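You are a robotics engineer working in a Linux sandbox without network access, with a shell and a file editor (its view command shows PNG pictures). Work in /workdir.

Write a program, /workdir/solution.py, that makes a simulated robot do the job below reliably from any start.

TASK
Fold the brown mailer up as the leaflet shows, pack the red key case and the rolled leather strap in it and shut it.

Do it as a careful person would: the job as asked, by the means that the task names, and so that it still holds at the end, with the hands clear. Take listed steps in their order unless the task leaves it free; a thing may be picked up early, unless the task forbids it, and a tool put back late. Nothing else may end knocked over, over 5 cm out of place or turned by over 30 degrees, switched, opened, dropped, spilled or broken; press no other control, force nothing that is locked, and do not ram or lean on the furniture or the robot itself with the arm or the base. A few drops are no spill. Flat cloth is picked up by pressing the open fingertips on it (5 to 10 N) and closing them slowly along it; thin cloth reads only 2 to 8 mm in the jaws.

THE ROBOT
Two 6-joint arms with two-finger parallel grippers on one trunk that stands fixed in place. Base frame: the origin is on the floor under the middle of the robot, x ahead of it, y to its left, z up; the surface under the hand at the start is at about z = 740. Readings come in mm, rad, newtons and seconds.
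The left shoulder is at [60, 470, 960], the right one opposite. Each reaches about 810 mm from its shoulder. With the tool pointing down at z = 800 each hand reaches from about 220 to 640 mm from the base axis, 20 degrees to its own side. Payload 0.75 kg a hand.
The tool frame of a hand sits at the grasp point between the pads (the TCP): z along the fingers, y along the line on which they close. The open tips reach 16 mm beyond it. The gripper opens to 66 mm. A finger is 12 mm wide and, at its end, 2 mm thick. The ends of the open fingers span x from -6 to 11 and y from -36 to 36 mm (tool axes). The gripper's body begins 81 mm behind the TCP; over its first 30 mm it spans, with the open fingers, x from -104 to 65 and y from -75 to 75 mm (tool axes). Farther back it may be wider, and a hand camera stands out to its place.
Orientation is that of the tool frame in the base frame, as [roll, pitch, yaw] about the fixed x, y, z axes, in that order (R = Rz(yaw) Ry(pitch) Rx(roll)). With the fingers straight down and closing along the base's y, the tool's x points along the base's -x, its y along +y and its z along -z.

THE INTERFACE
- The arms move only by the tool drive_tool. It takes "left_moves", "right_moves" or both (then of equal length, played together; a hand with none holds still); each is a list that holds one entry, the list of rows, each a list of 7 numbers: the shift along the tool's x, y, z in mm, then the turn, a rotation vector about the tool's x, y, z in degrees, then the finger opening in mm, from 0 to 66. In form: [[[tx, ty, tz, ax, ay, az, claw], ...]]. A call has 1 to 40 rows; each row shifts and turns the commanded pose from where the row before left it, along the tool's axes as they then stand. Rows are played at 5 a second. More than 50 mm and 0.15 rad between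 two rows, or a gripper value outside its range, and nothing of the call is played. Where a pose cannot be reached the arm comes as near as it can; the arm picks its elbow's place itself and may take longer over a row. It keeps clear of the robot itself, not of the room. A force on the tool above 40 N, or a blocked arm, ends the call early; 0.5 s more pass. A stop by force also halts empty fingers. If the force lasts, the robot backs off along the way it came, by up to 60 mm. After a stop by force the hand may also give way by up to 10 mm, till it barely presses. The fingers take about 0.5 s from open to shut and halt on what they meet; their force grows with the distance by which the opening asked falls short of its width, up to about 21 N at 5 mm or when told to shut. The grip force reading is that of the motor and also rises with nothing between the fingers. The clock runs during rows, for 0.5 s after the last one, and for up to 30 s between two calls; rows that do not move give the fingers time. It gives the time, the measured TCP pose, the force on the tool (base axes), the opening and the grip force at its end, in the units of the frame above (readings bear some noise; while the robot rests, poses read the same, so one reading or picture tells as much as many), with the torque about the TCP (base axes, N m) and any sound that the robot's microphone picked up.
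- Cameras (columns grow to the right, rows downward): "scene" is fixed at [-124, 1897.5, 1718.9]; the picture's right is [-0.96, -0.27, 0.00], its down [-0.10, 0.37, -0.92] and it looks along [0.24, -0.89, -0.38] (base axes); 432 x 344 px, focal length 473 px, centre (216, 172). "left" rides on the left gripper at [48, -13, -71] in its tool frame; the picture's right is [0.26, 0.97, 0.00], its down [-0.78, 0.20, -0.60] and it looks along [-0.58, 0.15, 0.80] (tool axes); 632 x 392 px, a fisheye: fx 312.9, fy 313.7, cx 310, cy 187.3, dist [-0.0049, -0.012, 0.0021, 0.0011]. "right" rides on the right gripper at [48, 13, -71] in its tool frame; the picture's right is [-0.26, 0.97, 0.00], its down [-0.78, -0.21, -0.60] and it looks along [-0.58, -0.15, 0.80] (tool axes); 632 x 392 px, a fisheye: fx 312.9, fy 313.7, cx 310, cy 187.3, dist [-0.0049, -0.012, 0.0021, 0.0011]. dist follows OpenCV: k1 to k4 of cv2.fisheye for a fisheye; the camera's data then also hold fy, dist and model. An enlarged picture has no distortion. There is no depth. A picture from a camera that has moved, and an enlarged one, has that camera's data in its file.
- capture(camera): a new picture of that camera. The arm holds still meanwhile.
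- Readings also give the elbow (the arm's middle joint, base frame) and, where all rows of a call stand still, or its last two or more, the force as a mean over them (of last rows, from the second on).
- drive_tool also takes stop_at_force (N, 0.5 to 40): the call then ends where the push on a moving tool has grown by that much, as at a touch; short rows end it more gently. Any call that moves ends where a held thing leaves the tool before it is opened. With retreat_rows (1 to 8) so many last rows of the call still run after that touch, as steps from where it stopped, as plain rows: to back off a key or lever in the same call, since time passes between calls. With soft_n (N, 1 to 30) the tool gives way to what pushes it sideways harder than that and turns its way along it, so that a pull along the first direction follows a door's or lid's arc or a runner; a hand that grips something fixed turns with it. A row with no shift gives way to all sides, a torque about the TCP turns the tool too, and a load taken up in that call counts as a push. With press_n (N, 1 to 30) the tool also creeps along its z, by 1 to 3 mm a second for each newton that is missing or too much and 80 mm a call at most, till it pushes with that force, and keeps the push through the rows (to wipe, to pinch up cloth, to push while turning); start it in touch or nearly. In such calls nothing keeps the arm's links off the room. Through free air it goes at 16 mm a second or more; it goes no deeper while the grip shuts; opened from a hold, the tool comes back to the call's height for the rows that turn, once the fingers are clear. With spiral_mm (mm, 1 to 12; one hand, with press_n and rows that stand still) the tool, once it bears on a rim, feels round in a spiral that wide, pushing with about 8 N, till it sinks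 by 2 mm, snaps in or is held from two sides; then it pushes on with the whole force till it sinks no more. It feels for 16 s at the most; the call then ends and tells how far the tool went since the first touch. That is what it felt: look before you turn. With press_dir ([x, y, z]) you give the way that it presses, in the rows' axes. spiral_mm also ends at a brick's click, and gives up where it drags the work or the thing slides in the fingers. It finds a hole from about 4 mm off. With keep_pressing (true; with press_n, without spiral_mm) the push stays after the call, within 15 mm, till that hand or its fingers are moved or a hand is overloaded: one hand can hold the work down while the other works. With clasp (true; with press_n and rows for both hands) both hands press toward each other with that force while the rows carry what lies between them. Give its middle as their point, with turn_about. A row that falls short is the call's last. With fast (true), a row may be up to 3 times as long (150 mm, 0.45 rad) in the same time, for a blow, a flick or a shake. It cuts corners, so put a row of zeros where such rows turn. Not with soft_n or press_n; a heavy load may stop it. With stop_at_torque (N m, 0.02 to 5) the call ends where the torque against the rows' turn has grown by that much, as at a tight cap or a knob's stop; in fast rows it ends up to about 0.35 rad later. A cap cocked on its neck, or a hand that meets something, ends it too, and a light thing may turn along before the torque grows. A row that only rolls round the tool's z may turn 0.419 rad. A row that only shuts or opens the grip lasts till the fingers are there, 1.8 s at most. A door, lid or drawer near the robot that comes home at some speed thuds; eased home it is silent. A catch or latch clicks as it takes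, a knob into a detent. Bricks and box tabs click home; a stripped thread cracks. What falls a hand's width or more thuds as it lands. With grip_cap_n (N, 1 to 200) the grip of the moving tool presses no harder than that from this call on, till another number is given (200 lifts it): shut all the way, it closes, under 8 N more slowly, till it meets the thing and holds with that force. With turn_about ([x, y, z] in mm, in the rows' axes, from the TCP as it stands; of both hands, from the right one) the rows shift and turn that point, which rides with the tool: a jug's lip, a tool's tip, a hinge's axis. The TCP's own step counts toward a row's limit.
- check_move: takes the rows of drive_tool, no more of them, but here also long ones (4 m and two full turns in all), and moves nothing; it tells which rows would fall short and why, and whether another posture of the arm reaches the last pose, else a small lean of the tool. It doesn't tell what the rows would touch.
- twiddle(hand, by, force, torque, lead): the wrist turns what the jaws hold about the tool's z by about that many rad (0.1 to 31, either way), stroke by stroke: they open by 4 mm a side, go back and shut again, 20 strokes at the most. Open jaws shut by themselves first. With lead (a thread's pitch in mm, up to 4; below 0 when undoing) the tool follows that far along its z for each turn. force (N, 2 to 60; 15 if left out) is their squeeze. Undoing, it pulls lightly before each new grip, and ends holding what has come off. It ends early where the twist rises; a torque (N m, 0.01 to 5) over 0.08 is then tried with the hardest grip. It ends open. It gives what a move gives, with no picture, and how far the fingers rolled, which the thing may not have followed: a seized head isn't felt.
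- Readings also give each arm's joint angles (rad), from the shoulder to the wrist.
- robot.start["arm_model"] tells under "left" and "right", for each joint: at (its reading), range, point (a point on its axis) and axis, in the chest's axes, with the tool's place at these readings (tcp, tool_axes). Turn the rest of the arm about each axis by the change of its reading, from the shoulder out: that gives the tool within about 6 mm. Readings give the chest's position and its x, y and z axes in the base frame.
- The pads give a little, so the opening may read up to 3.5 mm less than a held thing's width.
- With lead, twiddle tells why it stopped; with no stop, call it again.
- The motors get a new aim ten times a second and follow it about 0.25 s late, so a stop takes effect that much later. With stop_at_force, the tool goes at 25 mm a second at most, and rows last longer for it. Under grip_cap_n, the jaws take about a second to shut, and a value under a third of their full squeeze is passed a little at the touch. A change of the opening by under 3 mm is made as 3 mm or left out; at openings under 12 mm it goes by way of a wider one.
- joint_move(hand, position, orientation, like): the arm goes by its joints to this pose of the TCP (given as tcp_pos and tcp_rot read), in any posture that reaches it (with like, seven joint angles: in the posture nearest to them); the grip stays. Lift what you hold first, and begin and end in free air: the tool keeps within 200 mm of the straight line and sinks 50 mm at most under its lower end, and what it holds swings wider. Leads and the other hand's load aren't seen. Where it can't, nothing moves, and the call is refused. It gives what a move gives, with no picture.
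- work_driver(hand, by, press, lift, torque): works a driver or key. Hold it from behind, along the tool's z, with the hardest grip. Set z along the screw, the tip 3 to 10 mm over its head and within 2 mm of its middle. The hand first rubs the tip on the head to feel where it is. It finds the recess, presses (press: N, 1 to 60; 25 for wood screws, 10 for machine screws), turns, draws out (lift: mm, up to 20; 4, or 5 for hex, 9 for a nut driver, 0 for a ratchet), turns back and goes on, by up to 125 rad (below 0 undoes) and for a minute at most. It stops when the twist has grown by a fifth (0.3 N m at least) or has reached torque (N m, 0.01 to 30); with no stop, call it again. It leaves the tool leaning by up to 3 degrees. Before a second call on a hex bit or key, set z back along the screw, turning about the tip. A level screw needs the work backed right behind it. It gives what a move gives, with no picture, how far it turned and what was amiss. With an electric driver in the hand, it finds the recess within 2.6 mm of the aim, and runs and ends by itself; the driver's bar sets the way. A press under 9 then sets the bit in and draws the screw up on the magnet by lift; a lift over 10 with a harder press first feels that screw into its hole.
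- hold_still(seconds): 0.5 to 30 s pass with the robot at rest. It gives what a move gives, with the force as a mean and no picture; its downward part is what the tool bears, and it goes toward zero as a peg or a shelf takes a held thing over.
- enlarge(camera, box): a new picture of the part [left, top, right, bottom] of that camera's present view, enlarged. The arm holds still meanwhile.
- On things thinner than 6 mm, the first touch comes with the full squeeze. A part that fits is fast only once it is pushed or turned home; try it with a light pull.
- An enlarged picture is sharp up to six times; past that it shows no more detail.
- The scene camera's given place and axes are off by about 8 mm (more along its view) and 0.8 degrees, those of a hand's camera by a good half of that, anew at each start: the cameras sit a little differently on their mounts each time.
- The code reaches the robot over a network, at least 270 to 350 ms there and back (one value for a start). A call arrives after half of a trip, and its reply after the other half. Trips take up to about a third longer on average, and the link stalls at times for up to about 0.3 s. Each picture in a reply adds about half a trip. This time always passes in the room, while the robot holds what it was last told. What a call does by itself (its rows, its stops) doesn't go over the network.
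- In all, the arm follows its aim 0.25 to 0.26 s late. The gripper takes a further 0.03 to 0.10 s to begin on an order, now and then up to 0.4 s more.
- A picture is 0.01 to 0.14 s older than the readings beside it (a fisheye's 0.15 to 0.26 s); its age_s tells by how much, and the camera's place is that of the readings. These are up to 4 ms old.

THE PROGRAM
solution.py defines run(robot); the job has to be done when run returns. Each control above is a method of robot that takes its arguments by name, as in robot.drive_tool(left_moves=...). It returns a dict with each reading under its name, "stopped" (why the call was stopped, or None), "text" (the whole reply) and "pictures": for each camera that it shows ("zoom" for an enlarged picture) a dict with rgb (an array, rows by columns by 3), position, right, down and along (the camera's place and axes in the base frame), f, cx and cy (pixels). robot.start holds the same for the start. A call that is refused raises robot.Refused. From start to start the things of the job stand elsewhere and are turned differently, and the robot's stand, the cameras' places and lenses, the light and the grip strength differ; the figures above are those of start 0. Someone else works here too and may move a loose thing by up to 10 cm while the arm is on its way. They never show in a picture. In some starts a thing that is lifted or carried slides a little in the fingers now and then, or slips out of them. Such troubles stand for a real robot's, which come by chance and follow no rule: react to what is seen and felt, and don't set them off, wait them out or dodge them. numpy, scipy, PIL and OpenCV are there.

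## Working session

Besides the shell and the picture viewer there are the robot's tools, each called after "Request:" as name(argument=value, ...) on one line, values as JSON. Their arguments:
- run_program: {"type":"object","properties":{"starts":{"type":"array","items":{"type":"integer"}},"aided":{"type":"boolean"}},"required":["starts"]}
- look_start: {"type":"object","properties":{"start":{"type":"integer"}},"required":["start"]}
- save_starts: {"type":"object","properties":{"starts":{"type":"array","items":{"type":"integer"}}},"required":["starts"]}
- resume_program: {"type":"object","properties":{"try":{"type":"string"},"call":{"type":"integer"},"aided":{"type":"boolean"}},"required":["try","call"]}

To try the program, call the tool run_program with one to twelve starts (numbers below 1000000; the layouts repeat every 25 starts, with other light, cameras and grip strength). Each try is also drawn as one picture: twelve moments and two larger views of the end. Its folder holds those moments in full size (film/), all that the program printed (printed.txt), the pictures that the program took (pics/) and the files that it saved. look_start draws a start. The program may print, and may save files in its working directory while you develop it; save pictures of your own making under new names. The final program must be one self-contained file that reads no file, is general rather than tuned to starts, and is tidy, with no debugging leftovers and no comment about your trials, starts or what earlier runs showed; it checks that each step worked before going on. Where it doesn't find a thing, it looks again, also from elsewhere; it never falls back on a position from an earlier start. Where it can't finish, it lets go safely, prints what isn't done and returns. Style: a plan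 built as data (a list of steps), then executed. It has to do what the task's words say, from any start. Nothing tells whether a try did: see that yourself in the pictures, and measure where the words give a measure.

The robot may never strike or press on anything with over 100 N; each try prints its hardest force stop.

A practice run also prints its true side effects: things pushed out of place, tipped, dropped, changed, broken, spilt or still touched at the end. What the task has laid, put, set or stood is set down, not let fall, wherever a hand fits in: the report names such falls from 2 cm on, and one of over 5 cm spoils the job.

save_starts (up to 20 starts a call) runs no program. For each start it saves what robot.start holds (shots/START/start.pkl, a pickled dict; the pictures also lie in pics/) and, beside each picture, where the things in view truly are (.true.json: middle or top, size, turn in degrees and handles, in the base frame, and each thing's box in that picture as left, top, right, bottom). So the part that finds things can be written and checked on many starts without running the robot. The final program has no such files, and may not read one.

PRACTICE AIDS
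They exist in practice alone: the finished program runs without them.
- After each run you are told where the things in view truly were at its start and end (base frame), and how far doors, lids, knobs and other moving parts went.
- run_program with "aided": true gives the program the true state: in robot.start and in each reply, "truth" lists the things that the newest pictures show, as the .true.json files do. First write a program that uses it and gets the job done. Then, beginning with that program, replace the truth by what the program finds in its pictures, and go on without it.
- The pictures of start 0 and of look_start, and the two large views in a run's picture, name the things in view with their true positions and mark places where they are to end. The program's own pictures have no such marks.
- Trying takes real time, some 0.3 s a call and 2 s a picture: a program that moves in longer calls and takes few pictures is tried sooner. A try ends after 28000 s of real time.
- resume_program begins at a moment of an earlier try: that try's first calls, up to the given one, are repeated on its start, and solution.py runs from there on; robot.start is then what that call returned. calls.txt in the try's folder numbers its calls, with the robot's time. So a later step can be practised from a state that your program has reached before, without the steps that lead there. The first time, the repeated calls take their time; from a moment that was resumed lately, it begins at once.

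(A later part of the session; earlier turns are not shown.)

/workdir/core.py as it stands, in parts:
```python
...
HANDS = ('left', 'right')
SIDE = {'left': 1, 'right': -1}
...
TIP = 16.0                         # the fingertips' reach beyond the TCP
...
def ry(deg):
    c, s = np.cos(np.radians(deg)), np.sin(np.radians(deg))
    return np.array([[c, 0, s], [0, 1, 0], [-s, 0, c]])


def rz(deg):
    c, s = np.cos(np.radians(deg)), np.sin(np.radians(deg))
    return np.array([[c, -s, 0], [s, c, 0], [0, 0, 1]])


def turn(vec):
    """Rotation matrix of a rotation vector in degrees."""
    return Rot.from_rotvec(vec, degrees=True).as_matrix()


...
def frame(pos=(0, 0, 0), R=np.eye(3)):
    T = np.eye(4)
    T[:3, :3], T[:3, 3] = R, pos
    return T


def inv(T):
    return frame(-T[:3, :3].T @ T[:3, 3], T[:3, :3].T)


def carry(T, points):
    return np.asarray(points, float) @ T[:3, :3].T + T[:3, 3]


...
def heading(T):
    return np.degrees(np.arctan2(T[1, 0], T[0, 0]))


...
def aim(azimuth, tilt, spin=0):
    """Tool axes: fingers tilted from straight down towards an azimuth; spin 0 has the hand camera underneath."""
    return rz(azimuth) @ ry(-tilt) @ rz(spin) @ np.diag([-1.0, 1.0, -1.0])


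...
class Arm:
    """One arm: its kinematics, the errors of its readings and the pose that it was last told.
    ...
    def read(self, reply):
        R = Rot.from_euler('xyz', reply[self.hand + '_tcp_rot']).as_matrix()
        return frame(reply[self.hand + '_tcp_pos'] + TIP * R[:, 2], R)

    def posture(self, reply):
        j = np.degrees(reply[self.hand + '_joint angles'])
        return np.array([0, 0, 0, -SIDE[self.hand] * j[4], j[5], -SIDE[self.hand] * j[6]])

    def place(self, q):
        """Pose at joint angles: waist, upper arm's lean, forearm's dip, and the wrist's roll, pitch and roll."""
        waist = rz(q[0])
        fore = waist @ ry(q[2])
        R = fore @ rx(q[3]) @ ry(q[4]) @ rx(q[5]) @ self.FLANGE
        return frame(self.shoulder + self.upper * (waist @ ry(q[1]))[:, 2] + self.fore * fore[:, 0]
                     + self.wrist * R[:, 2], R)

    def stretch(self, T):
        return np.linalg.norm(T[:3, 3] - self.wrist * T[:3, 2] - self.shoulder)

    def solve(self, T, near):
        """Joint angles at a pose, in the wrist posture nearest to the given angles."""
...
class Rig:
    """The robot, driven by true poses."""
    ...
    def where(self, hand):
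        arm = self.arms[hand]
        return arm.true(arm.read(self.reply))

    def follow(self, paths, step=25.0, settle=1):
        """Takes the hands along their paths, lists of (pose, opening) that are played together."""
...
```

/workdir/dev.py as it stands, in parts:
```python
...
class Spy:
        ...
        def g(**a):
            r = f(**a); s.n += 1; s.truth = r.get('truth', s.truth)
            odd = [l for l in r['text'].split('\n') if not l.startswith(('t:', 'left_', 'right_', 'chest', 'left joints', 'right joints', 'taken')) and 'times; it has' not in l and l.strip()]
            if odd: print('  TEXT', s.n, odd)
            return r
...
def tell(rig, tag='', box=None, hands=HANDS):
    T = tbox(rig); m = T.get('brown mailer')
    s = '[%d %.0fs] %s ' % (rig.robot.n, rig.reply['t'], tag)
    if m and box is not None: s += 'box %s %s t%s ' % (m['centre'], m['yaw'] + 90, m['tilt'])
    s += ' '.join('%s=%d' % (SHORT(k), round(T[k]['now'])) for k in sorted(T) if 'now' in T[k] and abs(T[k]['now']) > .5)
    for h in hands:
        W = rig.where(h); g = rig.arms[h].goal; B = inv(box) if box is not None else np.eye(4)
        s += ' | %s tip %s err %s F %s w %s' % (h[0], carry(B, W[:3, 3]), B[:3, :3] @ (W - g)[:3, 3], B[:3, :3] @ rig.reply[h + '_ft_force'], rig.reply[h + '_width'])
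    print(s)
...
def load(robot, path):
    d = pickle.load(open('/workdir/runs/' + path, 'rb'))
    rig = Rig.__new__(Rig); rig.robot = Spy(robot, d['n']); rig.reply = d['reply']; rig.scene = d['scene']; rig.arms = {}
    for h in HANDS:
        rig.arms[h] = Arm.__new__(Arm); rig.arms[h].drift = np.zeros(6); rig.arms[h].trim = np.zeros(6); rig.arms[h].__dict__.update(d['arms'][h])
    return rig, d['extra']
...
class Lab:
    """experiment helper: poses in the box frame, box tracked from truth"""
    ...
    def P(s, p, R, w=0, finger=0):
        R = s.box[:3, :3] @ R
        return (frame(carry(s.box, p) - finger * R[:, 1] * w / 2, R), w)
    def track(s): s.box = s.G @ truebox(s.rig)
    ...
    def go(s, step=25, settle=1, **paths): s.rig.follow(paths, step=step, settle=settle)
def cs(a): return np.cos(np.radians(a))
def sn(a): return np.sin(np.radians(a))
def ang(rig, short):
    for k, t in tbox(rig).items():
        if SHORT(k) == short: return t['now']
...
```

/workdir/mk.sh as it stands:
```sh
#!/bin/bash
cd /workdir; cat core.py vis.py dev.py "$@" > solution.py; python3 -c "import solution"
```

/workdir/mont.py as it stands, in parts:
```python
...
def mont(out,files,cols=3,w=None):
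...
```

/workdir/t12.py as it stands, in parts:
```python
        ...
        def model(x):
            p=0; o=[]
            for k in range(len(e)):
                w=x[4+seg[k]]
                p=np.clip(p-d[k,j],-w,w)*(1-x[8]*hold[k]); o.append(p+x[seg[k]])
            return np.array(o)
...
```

View /workdir/pics/blank.png

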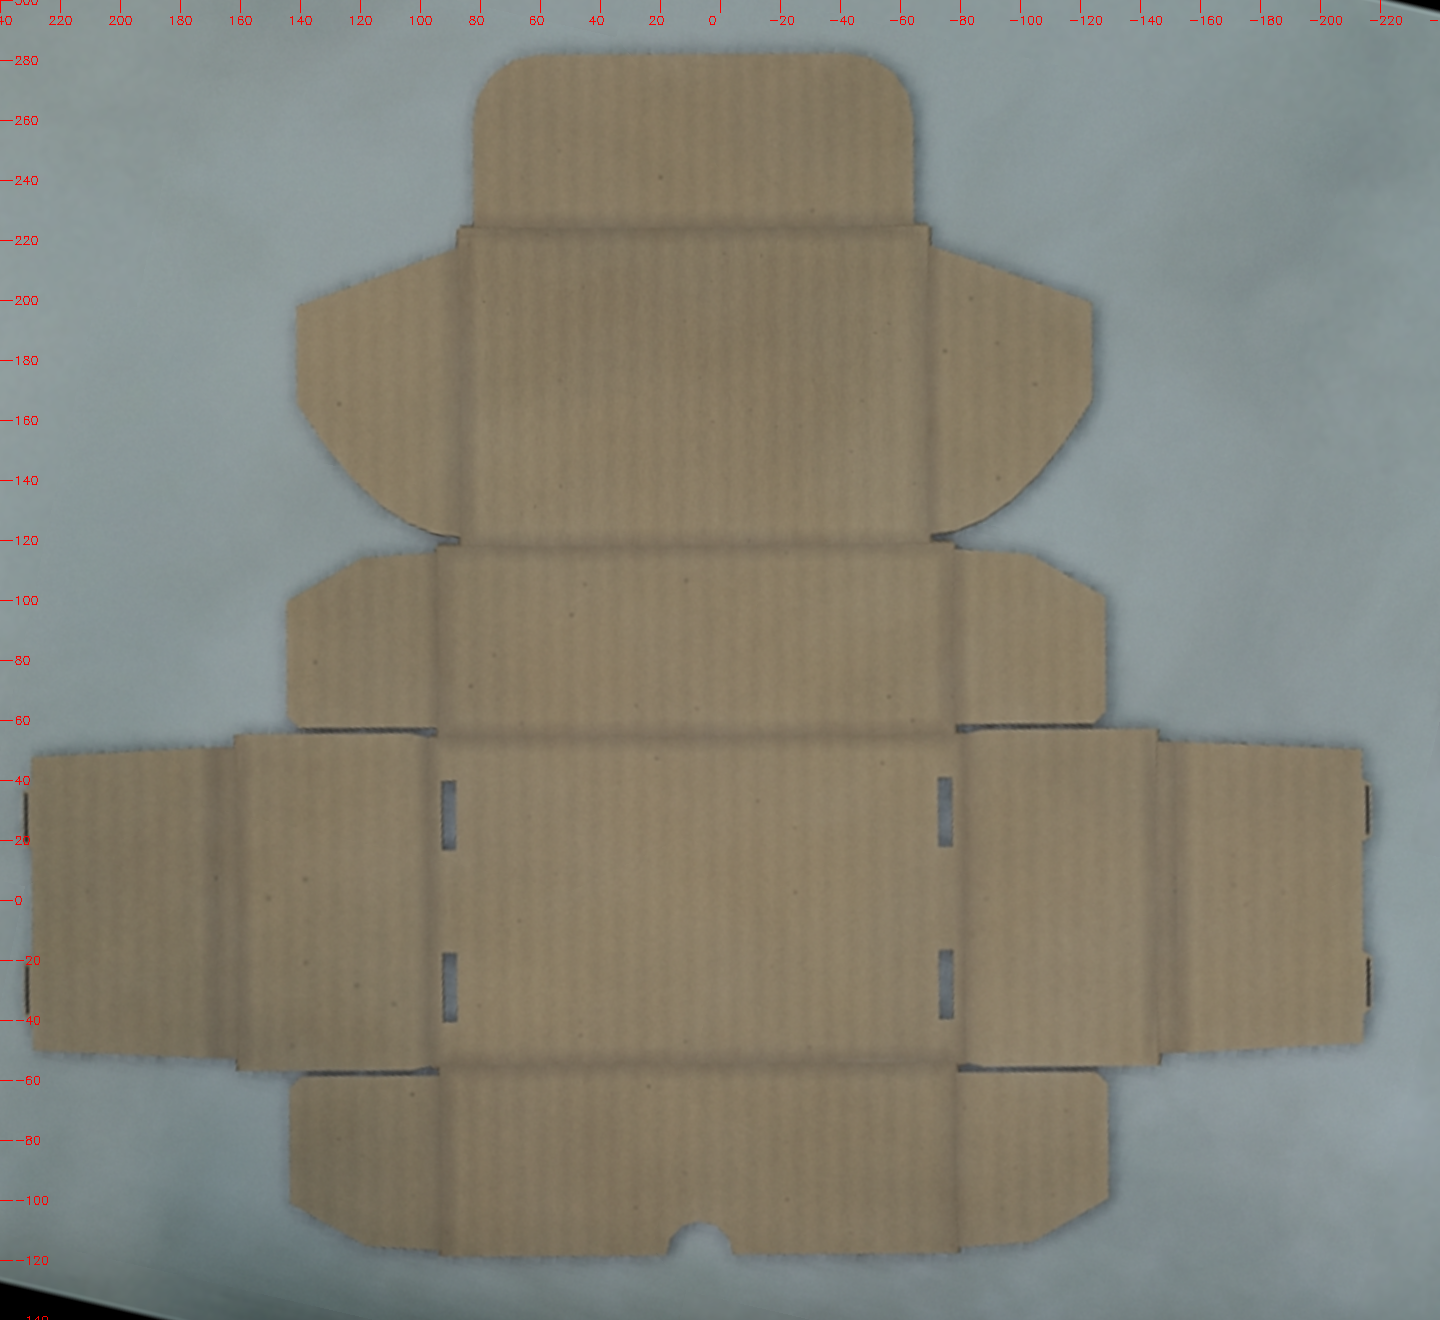

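View /workdir/runs/024_start13/film.png

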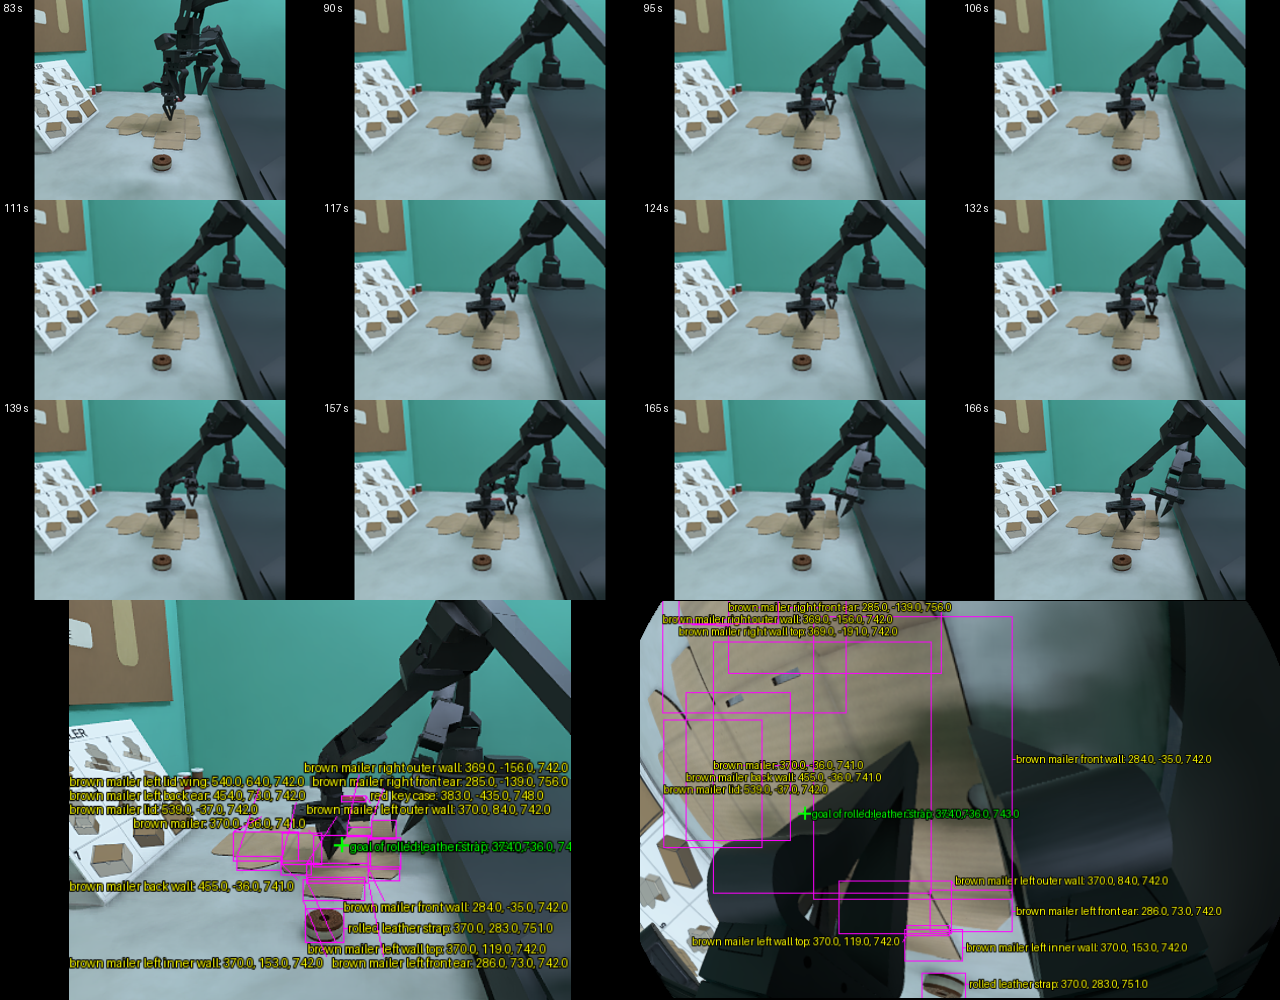

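View /workdir/runs/004_start13/pics/009_zoom.png

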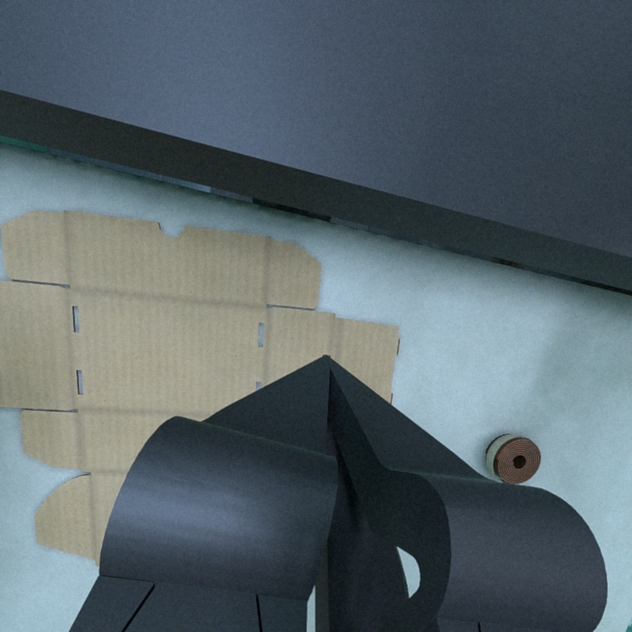

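```bash
cd /workdir && cat mont.py; python3 mont.py pics/m.png 5 1500 runs/003_start2/pics/0*_zoom.png runs/004_start13/pics/0[12]*_zoom.png
```

```text
import sys,cv2,numpy as np
def mont(out,files,cols=3,w=None):
    ims=[cv2.imread(f) if isinstance(f,str) else f for f in files]
    if w: ims=[cv2.resize(i,(w,int(i.shape[0]*w/i.shape[1])),interpolation=cv2.INTER_CUBIC if w>i.shape[1] else cv2.INTER_AREA) for i in ims]
    for i,f in zip(ims,files):
        if isinstance(f,str): cv2.putText(i,f.split('/')[-1][:-4],(3,14),0,0.5,(0,255,255),1)
    H=max(i.shape[0] for i in ims); W=max(i.shape[1] for i in ims)
    rows=(len(ims)+cols-1)//cols
    M=np.zeros((rows*H,cols*W,3),np.uint8)
    for k,i in enumerate(ims): M[k//cols*H:k//cols*H+i.shape[0],k%cols*W:k%cols*W+i.shape[1]]=i
    cv2.imwrite(out,M)
if __name__=='__main__':
    mont(sys.argv[1],sys.argv[4:],int(sys.argv[2]),int(sys.argv[3]))
```

View /workdir/pics/m.png

```text
read_image /workdir/pics/m.png failed: ret.returncode=1, ret.stderr=b'convert: the picture is 7500x3582 pixels; each side may be at most 4096\n'
```

```bash
cd /workdir && python3 mont.py pics/m.png 5 300 runs/003_start2/pics/0*_zoom.png runs/004_start13/pics/0[12]*_zoom.png
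```

```text
(no output)
```

View /workdir/pics/m.png

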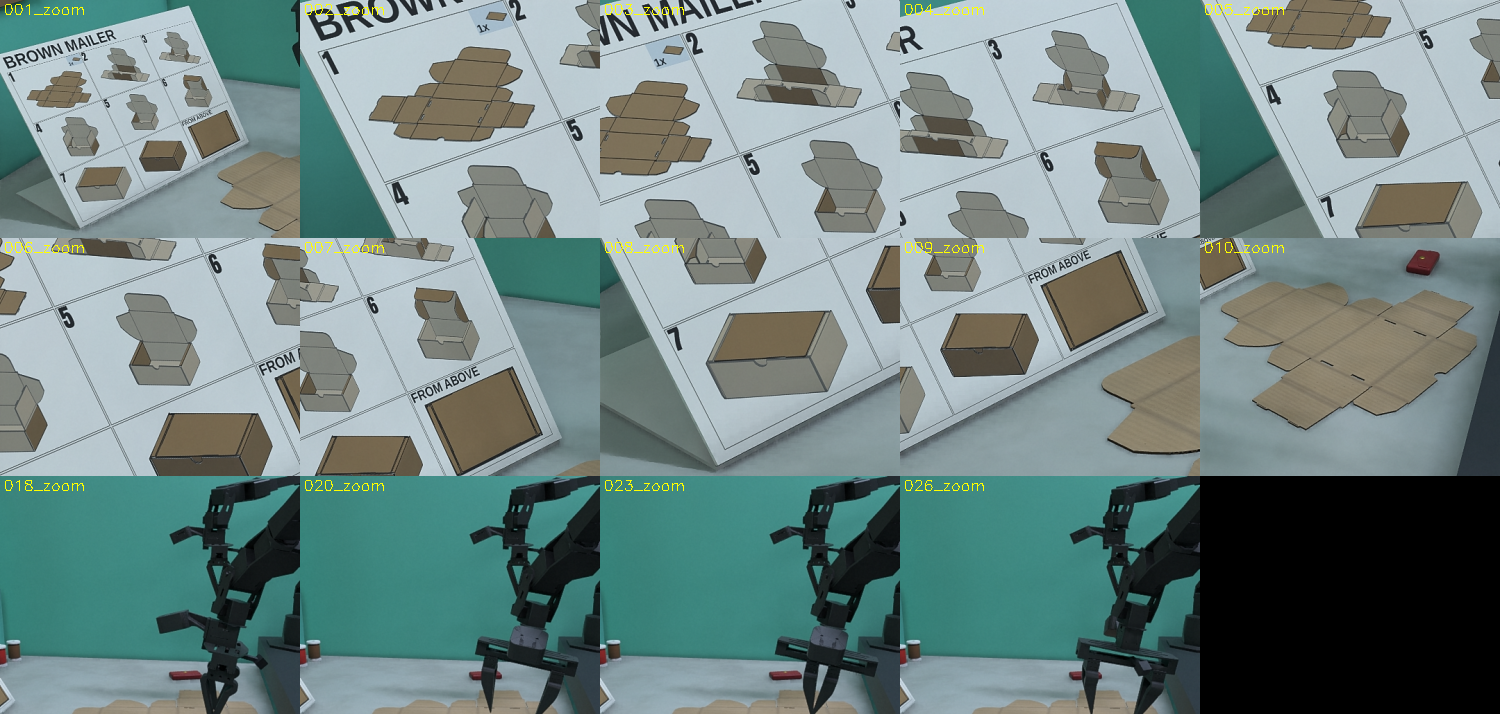

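```bash
cd /workdir && python3 -c "
import pickle;print(pickle.load(open('runs/023_start13/st_ear.pkl','rb'))['n'])"; cat runs/024_start13/printed.txt | cut -c1-200 | head -20
cat > e4.py <<'E'
def run(robot):
    rig,ex=load(robot,'023_start13/st_ear.pkl'); L=Lab(rig,ex['box'],ex['G']); P=L.P; L.track()
    def QQ(c,az,R,w,f):
        d=rz(az)[:,0]; c=np.array(c,float)
        return lambda rad,a,z=0:P(c-d*rad*cs(a)+[0,0,z+rad*sn(a)],R,w,f)
    Q=QQ((-85,-85,1.5),90,aim(90,0,-90),0,0)
    A=lambda:ang(rig,'RfrontE')
    out=['start',A()]
    L.go(right=[Q(80,50),Q(80,90),Q(70,125),Q(44,125)],step=20); out+=['in',A()]
    for a in (96,90,84,76,66,56,46):
        L.go(right=[Q(44,b) for b in range(110,a,-15)]+[Q(44,a)],step=8); x=A()
        L.go(right=[Q(44,b) for b in range(a+10,125,15)],step=6); out.append((x,A()))
    print(out)
    L.go(right=[Q(75,115),Q(80,70),Q(75,35),Q(44,35)],step=20); out=['out',A()]
    Q=QQ((-85,-85,1.5),90,aim(90,30,-90),0,0)
    L.go(right=[Q(44,35)],step=20)
    for a,t in ((75,0),(85,0),(100,0),(100,25),(120,0),(140,0),(140,25)):
        L.go(right=[Q(42,b) for b in range(45,a,15)]+[Q(42,a)],step=10); x=A()
        if t: rig.reply=rig.robot.hold_still(seconds=t)
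        L.go(right=[Q(42,b) for b in range(a-10,40,-15)],step=8); out.append((t,x,A()))
    rig.reply=rig.robot.hold_still(seconds=30); out.append(A())
    print(out)
E
./mk.sh e4.py
```

```text
74
[76 145s] back to box [369.0, -36.0, 741.0] 0.0 t0 RfrontE=75 | r tip [-83.3 -90.2  42.2] err [ 1.7  2.1 -0.7] F [ 5.9  9.3 -4.9] w 0.0
[77 146s] rel box [369.0, -36.0, 741.0] 0.0 t0 RfrontE=75
[78 148s] back to box [369.0, -36.0, 741.0] 0.0 t0 RfrontE=55 | r tip [ -82.7 -106.1   38.8] err [ 2.3 -0.1  0.9] F [ 4.8  8.5 -4.3] w 0.0
[79 150s] rel box [369.0, -36.0, 741.0] 0.0 t0 RfrontE=74
[80 152s] back to box [370.0, -36.0, 741.0] 0.0 t0 RfrontE=30 | r tip [ -82.8 -118.7   24.9] err [ 2.2  0.7 -0.7] F [1.7 2.9 2.9] w 0.0
[81 154s] rel box [370.0, -36.0, 741.0] 0.0 t0 RfrontE=62
[82 157s] back to box [370.0, -36.0, 741.0] 0.0 t0 RfrontE=6 | r tip [ -83.3 -124.8    7.8] err [1.7 1.8 0.4] F [0.8 2.4 4.1] w 0.0
[83 160s] rel box [370.0, -36.0, 741.0] 0.0 t0 RfrontE=37
  TEXT 85 ["right hand out of reach, approached as far as the arm can: row 18 (row 18: the arm would meet the robot's body; short by 17.0 mm and 0.0 rad)"]
Traceback (most recent call last):
  File "solution.py", line 514, in run
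    L.go(right=[Q(r+10,0,70),Q(r+8,0,8)],step=30); rig.true_up('right')
    ~~~~^^^^^^^^^^^^^^^^^^^^^^^^^^^^^^^^^^^^^^^^^
  File "solution.py", line 492, in go
    def go(s, step=25, settle=1, **paths): s.rig.follow(paths, step=step, settle=settle)
                                           ~~~~~~~~~~~~^^^^^^^^^^^^^^^^^^^^^^^^^^^^^^^^^
```

Request:
resume_program(try="023_start13", call=74, aided=true)

```text
start 13: the program ran to its end; ended at 304 s after 34 calls; force stops 0; side effects: order box is still touched; picture: runs/025_start13/film.png
truly, at the start (base frame, mm): brown mailer middle [320.0, -93.0, 741.0], turned -85.0 degrees; red key case middle [383.0, -435.0, 748.0], turned 19.0 degrees; brown mailer inside top [324.0, -93.0, 743.0], turned -85.0 degrees; rolled leather strap middle [370.0, 283.0, 751.0], turned -90.0 degrees; brown mailer right inner wall middle [337.0, -281.0, 741.0], turned to 0.0 degrees (shut 90.0, open 0.0); brown mailer right wall top middle [334.0, -247.0, 741.0], turned to 0.0 degrees (shut 90.0, open 0.0); brown mailer right outer wall middle [331.0, -213.0, 741.0], turned to -0.0 degrees (shut 90.0, open 0.0); brown mailer right back ear middle [414.0, -193.0, 741.0], turned to 0.0 degrees (shut 90.0, open 0.0); brown mailer left back ear middle [393.0, 23.0, 741.0], turned to 0.0 degrees (shut 90.0, open 0.0); brown mailer left outer wall middle [308.0, 26.0, 741.0], turned to -0.0 degrees (shut 90.0, open 0.0); brown mailer left wall top middle [305.0, 61.0, 741.0], turned to 0.0 degrees (shut 90.0, open 0.0); brown mailer right front ear middle [246.0, -209.0, 741.0], turned to -0.0 degrees (shut 90.0, open 0.0); brown mailer left inner wall middle [302.0, 95.0, 741.0], turned to 0.0 degrees (shut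 90.0, open 0.0); brown mailer left lid wing middle [479.0, 23.0, 741.0], turned to 0.0 degrees (shut 90.0, open 0.0); brown mailer back wall middle [405.0, -85.0, 741.0], turned to -0.0 degrees (shut 90.0, open 0.0); brown mailer left front ear middle [226.0, 7.0, 741.0], turned to -0.0 degrees (shut 90.0, open 0.0)
truly, at the end (base frame, mm): brown mailer middle [370.0, -36.0, 741.0], turned -90.0 degrees; red key case middle [383.0, -435.0, 748.0], turned 19.0 degrees; brown mailer inside top [374.0, -36.0, 743.0], turned -90.0 degrees; rolled leather strap middle [370.0, 283.0, 751.0], turned -90.0 degrees; brown mailer right front ear middle [285.0, -121.0, 765.0], turned to 90.7 degrees (shut 90.0, open 0.0); brown mailer left outer wall middle [371.0, 84.0, 742.0], turned to 0.0 degrees (shut 90.0, open 0.0); brown mailer left back ear middle [455.0, 72.0, 742.0], turned to 0.1 degrees (shut 90.0, open 0.0); brown mailer back wall middle [456.0, -37.0, 741.0], turned to 0.0 degrees (shut 90.0, open 0.0); brown mailer left wall top middle [371.0, 118.0, 742.0], turned to -0.0 degrees (shut 90.0, open 0.0); brown mailer right outer wall middle [369.0, -156.0, 742.0], turned to -0.0 degrees (shut 90.0, open 0.0); brown mailer right wall top middle [369.0, -191.0, 742.0], turned to -0.0 degrees (shut 90.0, open 0.0); brown mailer left front ear middle [286.0, 73.0, 742.0], turned to 0.0 degrees (shut 90.0, open 0.0); brown mailer right inner wall middle [369.0, -226.0, 742.0], turned to -0.0 degrees (shut 90.0, open 0.0); brown mailer left inner wall middle [371.0, 153.0, 742.0], turned to -0.0 degrees (shut 90.0, open 0.0); brown mailer front wall middle [285.0, -36.0, 742.0], turned to 0.0 degrees (shut 90.0, open 0.0); brown mailer left lid wing middle [540.0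, 63.0, 742.0], turned to 0.0 degrees (shut 90.0, open 0.0)
truly, parts that move: brown mailer right inner wall turns from 90 (shut) to 0 (open) degrees: 0 at the start, 0 to 0 on the way, -0 at the end; brown mailer right wall top turns from 90 (shut) to 0 (open) degrees: 0 at the start, 0 to 0 on the way, -0 at the end; brown mailer right outer wall turns from 90 (shut) to 0 (open) degrees: -0 at the start, -0 to -0 on the way, -0 at the end; brown mailer right back ear turns from 90 (shut) to 0 (open) degrees: 0 at the start, 0 to 0 on the way, 0 at the end; brown mailer left back ear turns from 90 (shut) to 0 (open) degrees: 0 at the start, 0 to 0.1 on the way, 0.1 at the end; brown mailer left outer wall turns from 90 (shut) to 0 (open) degrees: -0 at the start, -0 to -0 on the way, 0 at the end; brown mailer left wall top turns from 90 (shut) to 0 (open) degrees: 0 at the start, 0 to 0 on the way, -0 at the end; brown mailer right front ear turns from 90 (shut) to 0 (open) degrees: -0 at the start, -0 to 141.2 on the way, 90.7 at the end
['start', 94.3, 'in', 94.3, (89.2, 89.0), (82.3, 82.3), (77.2, 77.2), (70.5, 74.4), (60.5, 74.4), (51.3, 74.4), (39.7, 70.8)]
['out', 70.8, (0, 77.1, 77.6), (0, 87.8, 88.0), (0, 101.9, 90.7), (25, 102.2, 90.7), (0, 121.7, 90.7), (0, 140.6, 90.7), (25, 139.3, 90.7), 90.7]
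```

```bash
cd /workdir
cat > model.py <<'E'

# ---------------------------------------------------------------- the mailer

def mirrored(outline):
    return outline + [(u, -v) for u, v in outline[::-1]]


def blank():
    """The panels of the flat blank: parent, a point of the crease, the way outward from it, and the outline (u, v)."""
    panels = {'floor': (None, (0, 0), (1, 0), mirrored([(-54, 88.3), (54, 88.3)])),
              'front': ('floor', (-54, 0), (-1, 0), mirrored([(-106, 0.1), (-109.2, 7.8), (-117, 11), (-117, 86), (-54, 86)])),
              'back': ('floor', (54, 0), (1, 0), mirrored([(54, 86), (117.1, 86)])),
              'lid': ('back', (117.1, 0), (1, 0), mirrored([(117.1, 78), (222.5, 78)])),
              'flap': ('lid', (221.4, 0), (1, 0), mirrored([(221.4, 72.5), (259, 72.5), (266.7, 71), (273.1, 66.6),
                                                          (277.5, 60.2), (279, 52.5)]))}
    ear = [(57.5, 85), (57.5, 131), (61, 135), (99.5, 135), (113, 110), (115.5, 85)]
    halves = {'front ear': ('front', 85, [(-u, v) for u, v in ear]),
              'back ear': ('back', 85, ear),
              'wing': ('lid', 77.3, [(119.5, 77.3), (123, 92), (126, 98), (137, 112), (150, 123), (165, 131.5),
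                                     (197, 131.5), (215.5, 77.3)]),
              'outer': ('floor', 88.3, [(-55.3, 88.3), (-55.3, 152.5), (55.3, 152.5), (55.3, 88.3)]),
              'top': ('outer', 151.3, [(-51, 151.3), (-51, 158.1), (51, 158.1), (51, 151.3)]),
              'inner': ('top', 158.1, [(-51, 158.1), (-48.5, 219.8), (48.5, 219.8), (51, 158.1)])}
    for hand, s in SIDE.items():
        for name, (parent, crease, outline) in halves.items():
            parent = hand + ' ' + parent if parent in halves else parent
            panels[hand + ' ' + name] = (parent, (0, s * crease), (0, s), [(u, s * v) for u, v in outline])
    return panels


PANELS = blank()
CARD = 3.0                         # the card's thickness


def folded(angles):
    """Where each panel of the flat blank goes, in the mailer's frame, at these crease angles."""
    moved = {'floor': np.eye(4)}
    for name, (parent, crease, outward, _) in list(PANELS.items())[1:]:
        pivot = frame((*crease, CARD / 2))
        bend = frame(R=turn(angles.get(name, 0) * np.array([outward[1], -outward[0], 0])))
        moved[name] = moved[parent] @ pivot @ bend @ inv(pivot)
    return moved
E
cat > loc.py <<'E'
"""local MuJoCo stand-in (design aid only)"""
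import mujoco, pickle, copy
exec(open('/workdir/core.py').read()); exec(open('/workdir/model.py').read())
np.set_printoptions(precision=1, suppress=True, linewidth=220)
START = pickle.load(open('/workdir/shots/13/start.pkl', 'rb'))
KP = np.array([300, 600, 500, 40, 60, 30.]); SL = np.radians([.15, .75, .4, .14, .14, .14])
def f(a): return ' '.join('%.6g' % x for x in np.ravel(a))
NEG = dict(default=-60)
def build(mu_table=0.5, mu_card=0.4, mu_finger=1.0, kk=0.001, neg=-100):
    meshes = ''
    def body(n):
        nonlocal meshes
        par, c, o, out = PANELS[n]; out = np.array(out, float)
        parts = [out]
        if n == 'front': parts = [np.array([(-117, s * 11), (-117, s * 86), (-54, s * 86), (-54, s * 11)]) for s in (1, -1)] + [np.array([(-106, 11), (-54, 11), (-54, -11), (-106, -11)])]
        if n == 'floor': parts = [np.array(mirrored([(-53, 87), (53, 87)]))]
        s = '<body name="%s">' % n
        if par:
            e = out @ np.array([-o[1], o[0]]); near = abs((out - c) @ o) < 2; Ln = np.ptp(e[near]); k = kk * Ln / 58 * 57.3
            s += '<joint name="%s" pos="%s" axis="%s" stiffness="%g" damping="%g" frictionloss="%g" armature="2e-5" range="%g 178" solimpfriction="0.9999 0.9999 0.001" solreffriction="0.004 1"/>' % (n, f(np.r_[c, 1.5] / 1e3), f([o[1], -o[0], 0]), k, k * 0.03, k * np.radians(10), neg)
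        else: s += '<freejoint name="box"/>'
        for i, p in enumerate(parts):
            meshes += '<mesh name="%s%d" vertex="%s"/>' % (n, i, f([[u / 1e3, v / 1e3, z] for u, v in p for z in (0, .003)]))
            s += '<geom name="%s#%d" type="mesh" mesh="%s%d" density="150" friction="%g" contype="2" conaffinity="7"/>' % (n, i, n, i, mu_card)
        return s + ''.join(body(m) for m in PANELS if PANELS[m][0] == n) + '</body>'
    card = body('floor'); arms = act = eq = ''
    for s in (1, -1):
        v = [[x * (6 + .35 * d), s * y, -d] for d, t in ((0, 2), (62, 26.8)) for x in (1, -1) for y in (0, t)] + [[x * 22, s * y, -88] for x in (1, -1) for y in (0, 30)]
        meshes += '<mesh name="fing%d" vertex="%s"/>' % (s, f(np.array(v) / 1e3))
    for h in HANDS:
        a = Arm(h, START); H = h[0].upper()
        def J(i, ax):
            nonlocal act
            act += '<position name="%s%d" joint="%s%d" kp="%g"/>' % (H, i, H, i, KP[i])
            return '<joint name="%s%d" axis="%s" damping="%g" armature="%g" frictionloss="%g" solimpfriction="0.999 0.999 0.001"/><inertial pos="0 0 0" mass=".2" diaginertia="1e-3 1e-3 1e-3"/>' % (H, i, ax, KP[i] * .1, KP[i] * .001, KP[i] * SL[i])
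        def G(n, lo, hi): return '<geom name="%s %s" type="box" pos="%s" size="%s" class="hand"/>' % (H, n, f(np.add(lo, hi) / 2e3), f(np.subtract(hi, lo) / 2e3))
        fing = ''
        for s in (1, -1):
            fing += '<body name="%sf%d" gravcomp="1"><joint name="%sf%d" type="slide" axis="0 %d 0" range="0 0.034" damping="150" armature="0.3"/><geom name="%s f%+d" type="mesh" mesh="fing%d" mass=".05" class="hand"/></body>' % (H, s, H, s, s, H, s, s)
        act += '<position name="%sg" joint="%sf1" kp="16000" forcerange="-42 42"/>' % (H, H); eq += '<joint joint1="%sf1" joint2="%sf-1" solref="0.004 1" solimp="0.99 0.99 0.001"/>' % (H, H)
        cy = -12.7 * SIDE[h]
        arms += '<body gravcomp="1" pos="%s">%s<body gravcomp="1">%s<body gravcomp="1" pos="0 0 %g">%s<geom name="%s fore" type="capsule" fromto="0 0 0 %g 0 0" size=".028" class="hand"/><body gravcomp="1" pos="%g 0 0">%s<body gravcomp="1">%s<body gravcomp="1">%s<body name="%s" gravcomp="1" pos="%g 0 0" euler="0 90 0"><inertial pos="0 0 -.1" mass=".4" diaginertia="1e-3 1e-3 1e-3"/>%s</body></body></body></body></body></body></body>' % (
            f(a.shoulder / 1e3), J(0, '0 0 1'), J(1, '0 1 0'), a.upper / 1e3, J(2, '0 1 0'), H, a.fore / 1e3, a.fore / 1e3, J(3, '1 0 0'), J(4, '0 1 0'), J(5, '1 0 0'), h, a.wrist / 1e3,
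            fing + G('rail', (-22, -75, -120), (22, 75, -88)) + G('cam', (22, cy - 16, -115), (65, cy + 16, -84)) + G('d405', (-104, -21, -150), (-22, 21, -110)) + G('wrist', (-28, -30, -216), (28, 30, -120)))
    xml = '''<mujoco><option timestep="0.001" integrator="implicitfast" cone="elliptic" impratio="10"/><default><geom solref="0.004 1" solimp="0.97 0.995 0.001"/><default class="hand"><geom priority="2" friction="%g" contype="4" conaffinity="3"/></default></default>
<asset>%s</asset><worldbody><geom name="table" type="plane" size="2 2 .1" pos="0 0 .74" priority="1" friction="%g" contype="1" conaffinity="6"/><geom name="platform" type="box" pos="-.04 0 .74" size=".2 .7 .1" contype="1" conaffinity="6"/>%s%s
<body name="case" pos=".383 -.435 .748"><freejoint name="case"/><geom name="case" type="box" size=".0425 .023 .008" mass=".05" contype="2" conaffinity="7"/></body><body name="strap" pos=".37 .283 .751"><freejoint name="strap"/><geom name="strap" type="cylinder" size=".027 .011" mass=".04" contype="2" conaffinity="7"/></body></worldbody>
<contact>%s</contact><equality>%s</equality><actuator>%s</actuator></mujoco>''' % (mu_finger, meshes, mu_table, card, arms, ''.join('<exclude body1="%s outer" body2="%s inner"/>' % (h, h) for h in HANDS), eq, act)
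    return mujoco.MjModel.from_xml_string(xml)
def short(n): return n.replace('left ', 'L').replace('right ', 'R').replace(' ear', 'E').split('#')[0]
class Local:
    Refused = Exception
    def __init__(s, box, angles={}, sets={}, poses=None, items=None, **kw):
        s.m = m = build(**kw); s.d = d = mujoco.MjData(m); s.start = START; s.names = list(PANELS)[1:]
        s.qa = np.array([m.joint(n).qposadr[0] for n in s.names]); s.r0 = np.array([sets.get(n, max(0, angles.get(n, 0) - 10)) for n in s.names], float)
        d.qpos[s.qa] = np.radians([angles.get(n, 0) for n in s.names]); d.joint('box').qpos[:] = [*box[:3, 3] / 1e3, *Rot.from_matrix(box[:3, :3]).as_quat()[[3, 0, 1, 2]]]
        for k, p in (items or {}).items(): d.joint(k).qpos[:3] = np.array(p) / 1e3
        s.rig = Rig(s); s.kin = {h: Arm(h, START) for h in HANDS}; s.told = {}; s.q = {}; s.w = {}; s.hist = []; s.touch = {}; s.frames = []; s.latch = {}; s.peak = {}; s.n = 0
        for h in HANDS:
            a = s.rig.arms[h]; T = (poses or {}).get(h, frame((300, 300 * SIDE[h], 950), aim(-40 * SIDE[h], 0)))
            a.told = a.goal = s.told[h] = T; a.aimed = a.joints = s.q[h] = a.solve(T, np.array([0, 0, 0, 0, 70, 0.])); s.w[h] = 66
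            for i, x in enumerate(s.motor(s.q[h])): d.joint(h[0].upper() + str(i)).qpos = x
            for k in (1, -1): d.joint('%sf%d' % (h[0].upper(), k)).qpos = .033
        s.ctrl = s.target(); d.ctrl[:] = s.ctrl; s.play(s.ctrl, .3); s.rig.reply = s.reply()
    def motor(s, q): return np.radians([q[0], q[1], q[2] - q[1], *q[3:]])
    def target(s):
        out = []
        for h in HANDS:
            a = s.kin[h]; j = s.q[h]; T = a.place(j); lever = np.linalg.norm((T[:3, 3] - 150 * T[:3, 2] - a.shoulder)[:2]); fo = lever - a.upper * np.sin(np.radians(j[1]))
            sag = np.array([0, 0.0017 * (lever - 430), 0.0021 * (fo - 250), 0, -0.46 * (T[:2, 2] @ rz(j[0])[:2, 0]), 0])
            out += [*s.motor(j + a.MOTORS @ sag), s.w[h] / 2e3 - (.002 if s.w[h] == 0 else 0)]
        return np.array(out)
    def angles(s): return dict(zip(s.names, np.degrees(s.d.qpos[s.qa])))
    def play(s, goal, T):
        m, d = s.m, s.d; n = int(T / .01); c0 = s.ctrl; F = np.zeros(6)
        for i in range(n):
            d.ctrl[:] = c0 + (goal - c0) * (i + 1) / n
            q = np.degrees(d.qpos[s.qa]); s.r0 = np.where(q > s.r0, np.maximum(s.r0, np.minimum(q - 31.7, .6 * (q - 31.7))), np.minimum(s.r0, np.where(q > -41, q + 41, .6 * (q + 41))))
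            for h in HANDS:
                k = [s.names.index(h + ' ' + x) for x in ('outer', 'top', 'inner')]
                if abs(q[k[0]] - 90) < 6 and q[k].sum() > 267: s.latch[h] = True
                if s.latch.get(h):
                    s.r0[k] = 90
                    for x in k: m.jnt_stiffness[m.joint(s.names[x]).id] = 3
            m.qpos_spring[s.qa] = np.radians(s.r0)
            mujoco.mj_step(m, d, 10)
            if i % 5 == 0:
                now = {}
                for j, c in enumerate(d.contact):
                    a, b = sorted((m.geom(c.geom1).name, m.geom(c.geom2).name))
                    if 'table' in (a, b) and a[1] != ' ': continue
                    mujoco.mj_contactForce(m, d, j, F); k = short(a) + '~' + short(b); now[k] = now.get(k, 0) + F[0]
                for k, x in now.items(): s.touch[k] = max(s.touch.get(k, 0), x)
        s.ctrl = goal
        for k, x in s.angles().items(): s.peak[k] = max(s.peak.get(k, 0), x)
    def tip(s, h): b = s.d.body(h); return frame(b.xpos * 1e3, b.xmat.reshape(3, 3))
    def box(s): b = s.d.body('floor'); return frame(b.xpos * 1e3, b.xmat.reshape(3, 3))
    def reply(s):
        r = dict(t=s.d.time, stopped=None, text='')
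        for h in HANDS:
            T = s.tip(h); H = h[0].upper(); j = [s.d.joint(H + str(i)).qpos[0] for i in range(6)]
            r.update({h + '_tcp_pos': T[:3, 3] - TIP * T[:3, 2], h + '_tcp_rot': Rot.from_matrix(T[:3, :3]).as_euler('xyz'), h + '_width': round(2e3 * s.d.joint(H + 'f1').qpos[0], 1),
                      h + '_joint angles': [0, 0, 0, 0, -SIDE[h] * j[3], j[4], -SIDE[h] * j[5]], h + '_ft_force': np.zeros(3)})
        return r
    def drive_tool(s, left_moves=None, right_moves=None, **kw):
        mv = {h: x[0] for h, x in (('left', left_moves), ('right', right_moves)) if x}; back = frame((0, 0, -TIP)); s.n += 1
        for i in range(len(list(mv.values())[0])):
            for h, rows in mv.items():
                r = rows[i]; assert np.linalg.norm(r[:3]) <= 50 and np.linalg.norm(r[3:6]) <= 8.59, r
                s.told[h] = s.told[h] @ back @ frame(r[:3], turn(r[3:6])) @ inv(back); s.q[h] = s.kin[h].solve(s.told[h], s.q[h]); s.w[h] = r[6]
            s.play(s.target(), .2); s.clear()
        s.play(s.ctrl, .4)
        return s.reply()
    def hold_still(s, seconds): s.play(s.ctrl, seconds); return s.reply()
    def clear(s):
        m, d = s.m, s.d
        if not hasattr(s, 'hg'): s.hg = {H: [g for g in range(m.ngeom) if m.geom(g).name.startswith(H + ' ')] for H in 'LR'}; s.gap = {}
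        def note(k, x): s.gap[k] = min(s.gap.get(k, 999), x * 1e3)
        if np.linalg.norm((s.tip('left') - s.tip('right'))[:3, 3]) < 330:
            note('hands', min(mujoco.mj_geomDistance(m, d, a, b, .1, None) for a in s.hg['L'] for b in s.hg['R']))
        for h in HANDS:
            H = h[0].upper(); T = s.tip(h); w = T[:3, 3] - 216 * T[:3, 2]
            note(H + 'plat', min(mujoco.mj_geomDistance(m, d, a, m.geom('platform').id, .1, None) for a in s.hg[H]))
            note(H + 'reach', (590 - s.kin[h].stretch(T)) / 1e3 + .02); note(H + 'pitch', abs(s.q[h][4]) / 1e3 + .015)
    def say(s, tag='', pic=False):
        B = s.box(); q = s.angles(); tilt = np.degrees(np.arccos(min(1, B[2, 2])))
        print('%-9s box %s y%.1f t%.0f' % (tag, B[:3, 3] - (0, 0, 740), heading(B), tilt), ' '.join('%s=%d' % (short(k), round(x)) for k, x in q.items() if abs(x) > 1.5), '|', ' '.join('%s:%.0f' % (k.replace(' ', ''), x) for k, x in sorted(s.touch.items()) if x > .3),
              '|', ' '.join('%s=%.0f' % (k, x) for k, x in getattr(s, 'gap', {}).items() if x < 25))
        s.touch = {}; s.gap = {}
        if pic: s.frames.append((tag, s.d.qpos.copy()))
    def draw(s, views=((200, 35),), out='/workdir/pics/m.png', size=300, span=420, cols=4, at=(20, 0, 60)):
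        ims = []; m = s.m; d = mujoco.MjData(m); col = np.array([(60, 140, 200) if '#' in n else (200, 200, 200) if n == 'table' else (120, 90, 90) if n[:2] == 'L ' else (90, 120, 90) if n[:2] == 'R ' else (60, 60, 160) for n in (m.geom(g).name for g in range(m.ngeom))], float)
        for tag, qp in s.frames:
            d.qpos[:] = qp; mujoco.mj_kinematics(m, d); b = d.body('floor'); R0 = rz(heading(frame(R=b.xmat.reshape(3, 3)))); c = b.xpos + R0 @ at / 1e3
            for az, el in views:
                R = R0 @ rz(az) @ ry(-el); eye = c + R[:, 0] * 3; g = (np.arange(size) / size - .5) * span / 1e3
                V = (c + g[None, :, None] * R[:, 1] - g[int(size * .1):, None, None] * R[:, 2] - eye); sh = V.shape[:2]; V = V.reshape(-1, 3); V /= np.linalg.norm(V, axis=1)[:, None]
                gid = np.zeros(len(V), np.int32); dist = np.zeros(len(V)); nor = np.zeros(len(V) * 3)
                mujoco.mj_multiRay(m, d, eye, V.ravel(), None, 1, -1, gid, dist, nor, len(V), 10) if el > 25 or 1 else 0
                lam = abs(nor.reshape(-1, 3) @ (R @ np.array([.75, .35, .55]))); im = (col[gid] * (.45 + .6 * lam[:, None])).reshape(*sh, 3); im[gid.reshape(sh) < 0] = 255
                G = gid.reshape(sh); im[1:, 1:][(G[1:, 1:] != G[:-1, 1:]) | (G[1:, 1:] != G[1:, :-1])] *= .45
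                im = np.ascontiguousarray(im.clip(0, 255).astype(np.uint8)); cv2.putText(im, tag, (3, 14), 0, .5, (0, 0, 255), 1); ims.append(im)
        from mont import mont; mont(out, ims, cols)
def cs(a): return np.cos(np.radians(a))
def sn(a): return np.sin(np.radians(a))
E
cat > l1.py <<'E'
exec(open('loc.py').read()); import time
box=frame((390,-25,740)); S=Local(box); rig=S.rig
def P(p,R,w=0,finger=0):
    R=box[:3,:3]@R; return (frame(carry(box,p)-finger*R[:,1]*w/2,R),w)
def go(step=25,**p): rig.follow(p,step=step)
t=time.time()
go(left=[P((0,40,60),aim(-90,35,90)),P((0,40,10),aim(-90,35,90))]); go(8,left=[P((0,40,-5),aim(-90,35,90))]); S.say('hold')
Q=lambda r,a,z=0:P((-85,-85-r*cs(a),z+r*sn(a)),aim(90,12,-90),30,-1)
go(right=[Q(60,0,60),Q(56,0,6)]); go(4,right=[Q(54,0,0),Q(40,0,0)]); S.say('pin',1)
go(15,right=[Q(50-o,a,.5) for a,o in ((15,10),(30,9),(45,8),(60,7))]); S.say('lift',1)
go(right=[Q(70,55,10)]); S.say('rel',1)
print(time.time()-t,S.d.time); t=time.time(); S.draw(((200,45),)); print(time.time()-t)
E
python3 l1.py
```

```text
hold      box [390. -25.  -0.] y0.0 t0  |  | 
pin       box [390. -25.  -0.] y0.0 t0  |  | 
lift      box [390. -25.  -0.] y0.0 t0  |  | 
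rel       box [390. -25.  -0.] y0.0 t0  |  | 
1.0495741367340088 12.299999999998622
0.13642358779907227
```

```bash
cd /workdir && cat >> l1.py <<'E'
print(S.tip('left'),rig.arms['left'].goal, S.d.ctrl, [S.m.actuator(i).name for i in range(S.m.nu)])
E
python3 l1.py | tail -12
```

```text
pin       box [390. -25.  -0.] y0.0 t0  |  | 
lift      box [390. -25.  -0.] y0.0 t0  |  | 
rel       box [390. -25.  -0.] y0.0 t0  |  | 
0.9816734790802002 12.299999999998622
0.14290261268615723
[[   0.    -1.     0.2  138.7]
 [   0.9    0.1    0.3  596.3]
 [  -0.4    0.2    0.9 1730.9]
 [   0.     0.     0.     1. ]] [[ -1.    0.    0.  390. ]
 [ -0.    0.8  -0.6  15. ]
 [ -0.   -0.6  -0.8 735. ]
 [  0.    0.    0.    1. ]] [-0.8  1.  -0.2 -1.   0.5  0.  -0.   0.9  0.5  0.2  0.2  0.7  0.7  0. ] ['Lg', 'L0', 'L1', 'L2', 'L3', 'L4', 'L5', 'Rg', 'R0', 'R1', 'R2', 'R3', 'R4', 'R5']
```

```bash
cd /workdir && sed -i 's/out += \[\*s.motor(j + a.MOTORS @ sag), s.w\[h\] \/ 2e3 - (.002 if s.w\[h\] == 0 else 0)\]/out += [s.w[h] \/ 2e3 - (.002 if s.w[h] == 0 else 0), *s.motor(j + a.MOTORS @ sag)]/' loc.py && python3 l1.py | head -14
```

```text
hold      box [391.5 -28.6  -0. ] y0.1 t0  | Lf+1~floor:22 | 
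pin       box [391.6 -28.8  -0. ] y-0.0 t0  | Lf+1~floor:19 Rf-1~RfrontE:8 Rf-1~table:16 | 
lift      box [391.3 -27.5  -0. ] y-1.6 t0 RfrontE=47 | Lf+1~floor:23 Rf-1~RfrontE:22 Rf-1~table:15 | Rplat=0
rel       box [391.3 -27.5  -0. ] y-1.6 t0 RfrontE=21 | Lf+1~floor:16 Rf-1~RfrontE:20 | 
2.4619522094726562 12.299999999998622
0.13684916496276855
[[ -1.   -0.    0.  393.4]
 [ -0.    0.8  -0.6  10. ]
 [ -0.   -0.6  -0.8 743.6]
 [  0.    0.    0.    1. ]] [[ -1.    0.    0.  390. ]
 [ -0.    0.8  -0.6  15. ]
 [ -0.   -0.6  -0.8 735. ]
 [  0.    0.    0.    1. ]] [-0.  -0.8  1.  -0.2 -1.   0.5  0.   0.   0.9  0.5  0.2  0.2  0.7  0.7] ['Lg', 'L0', 'L1', 'L2', 'L3', 'L4', 'L5', 'Rg', 'R0', 'R1', 'R2', 'R3', 'R4', 'R5']
```

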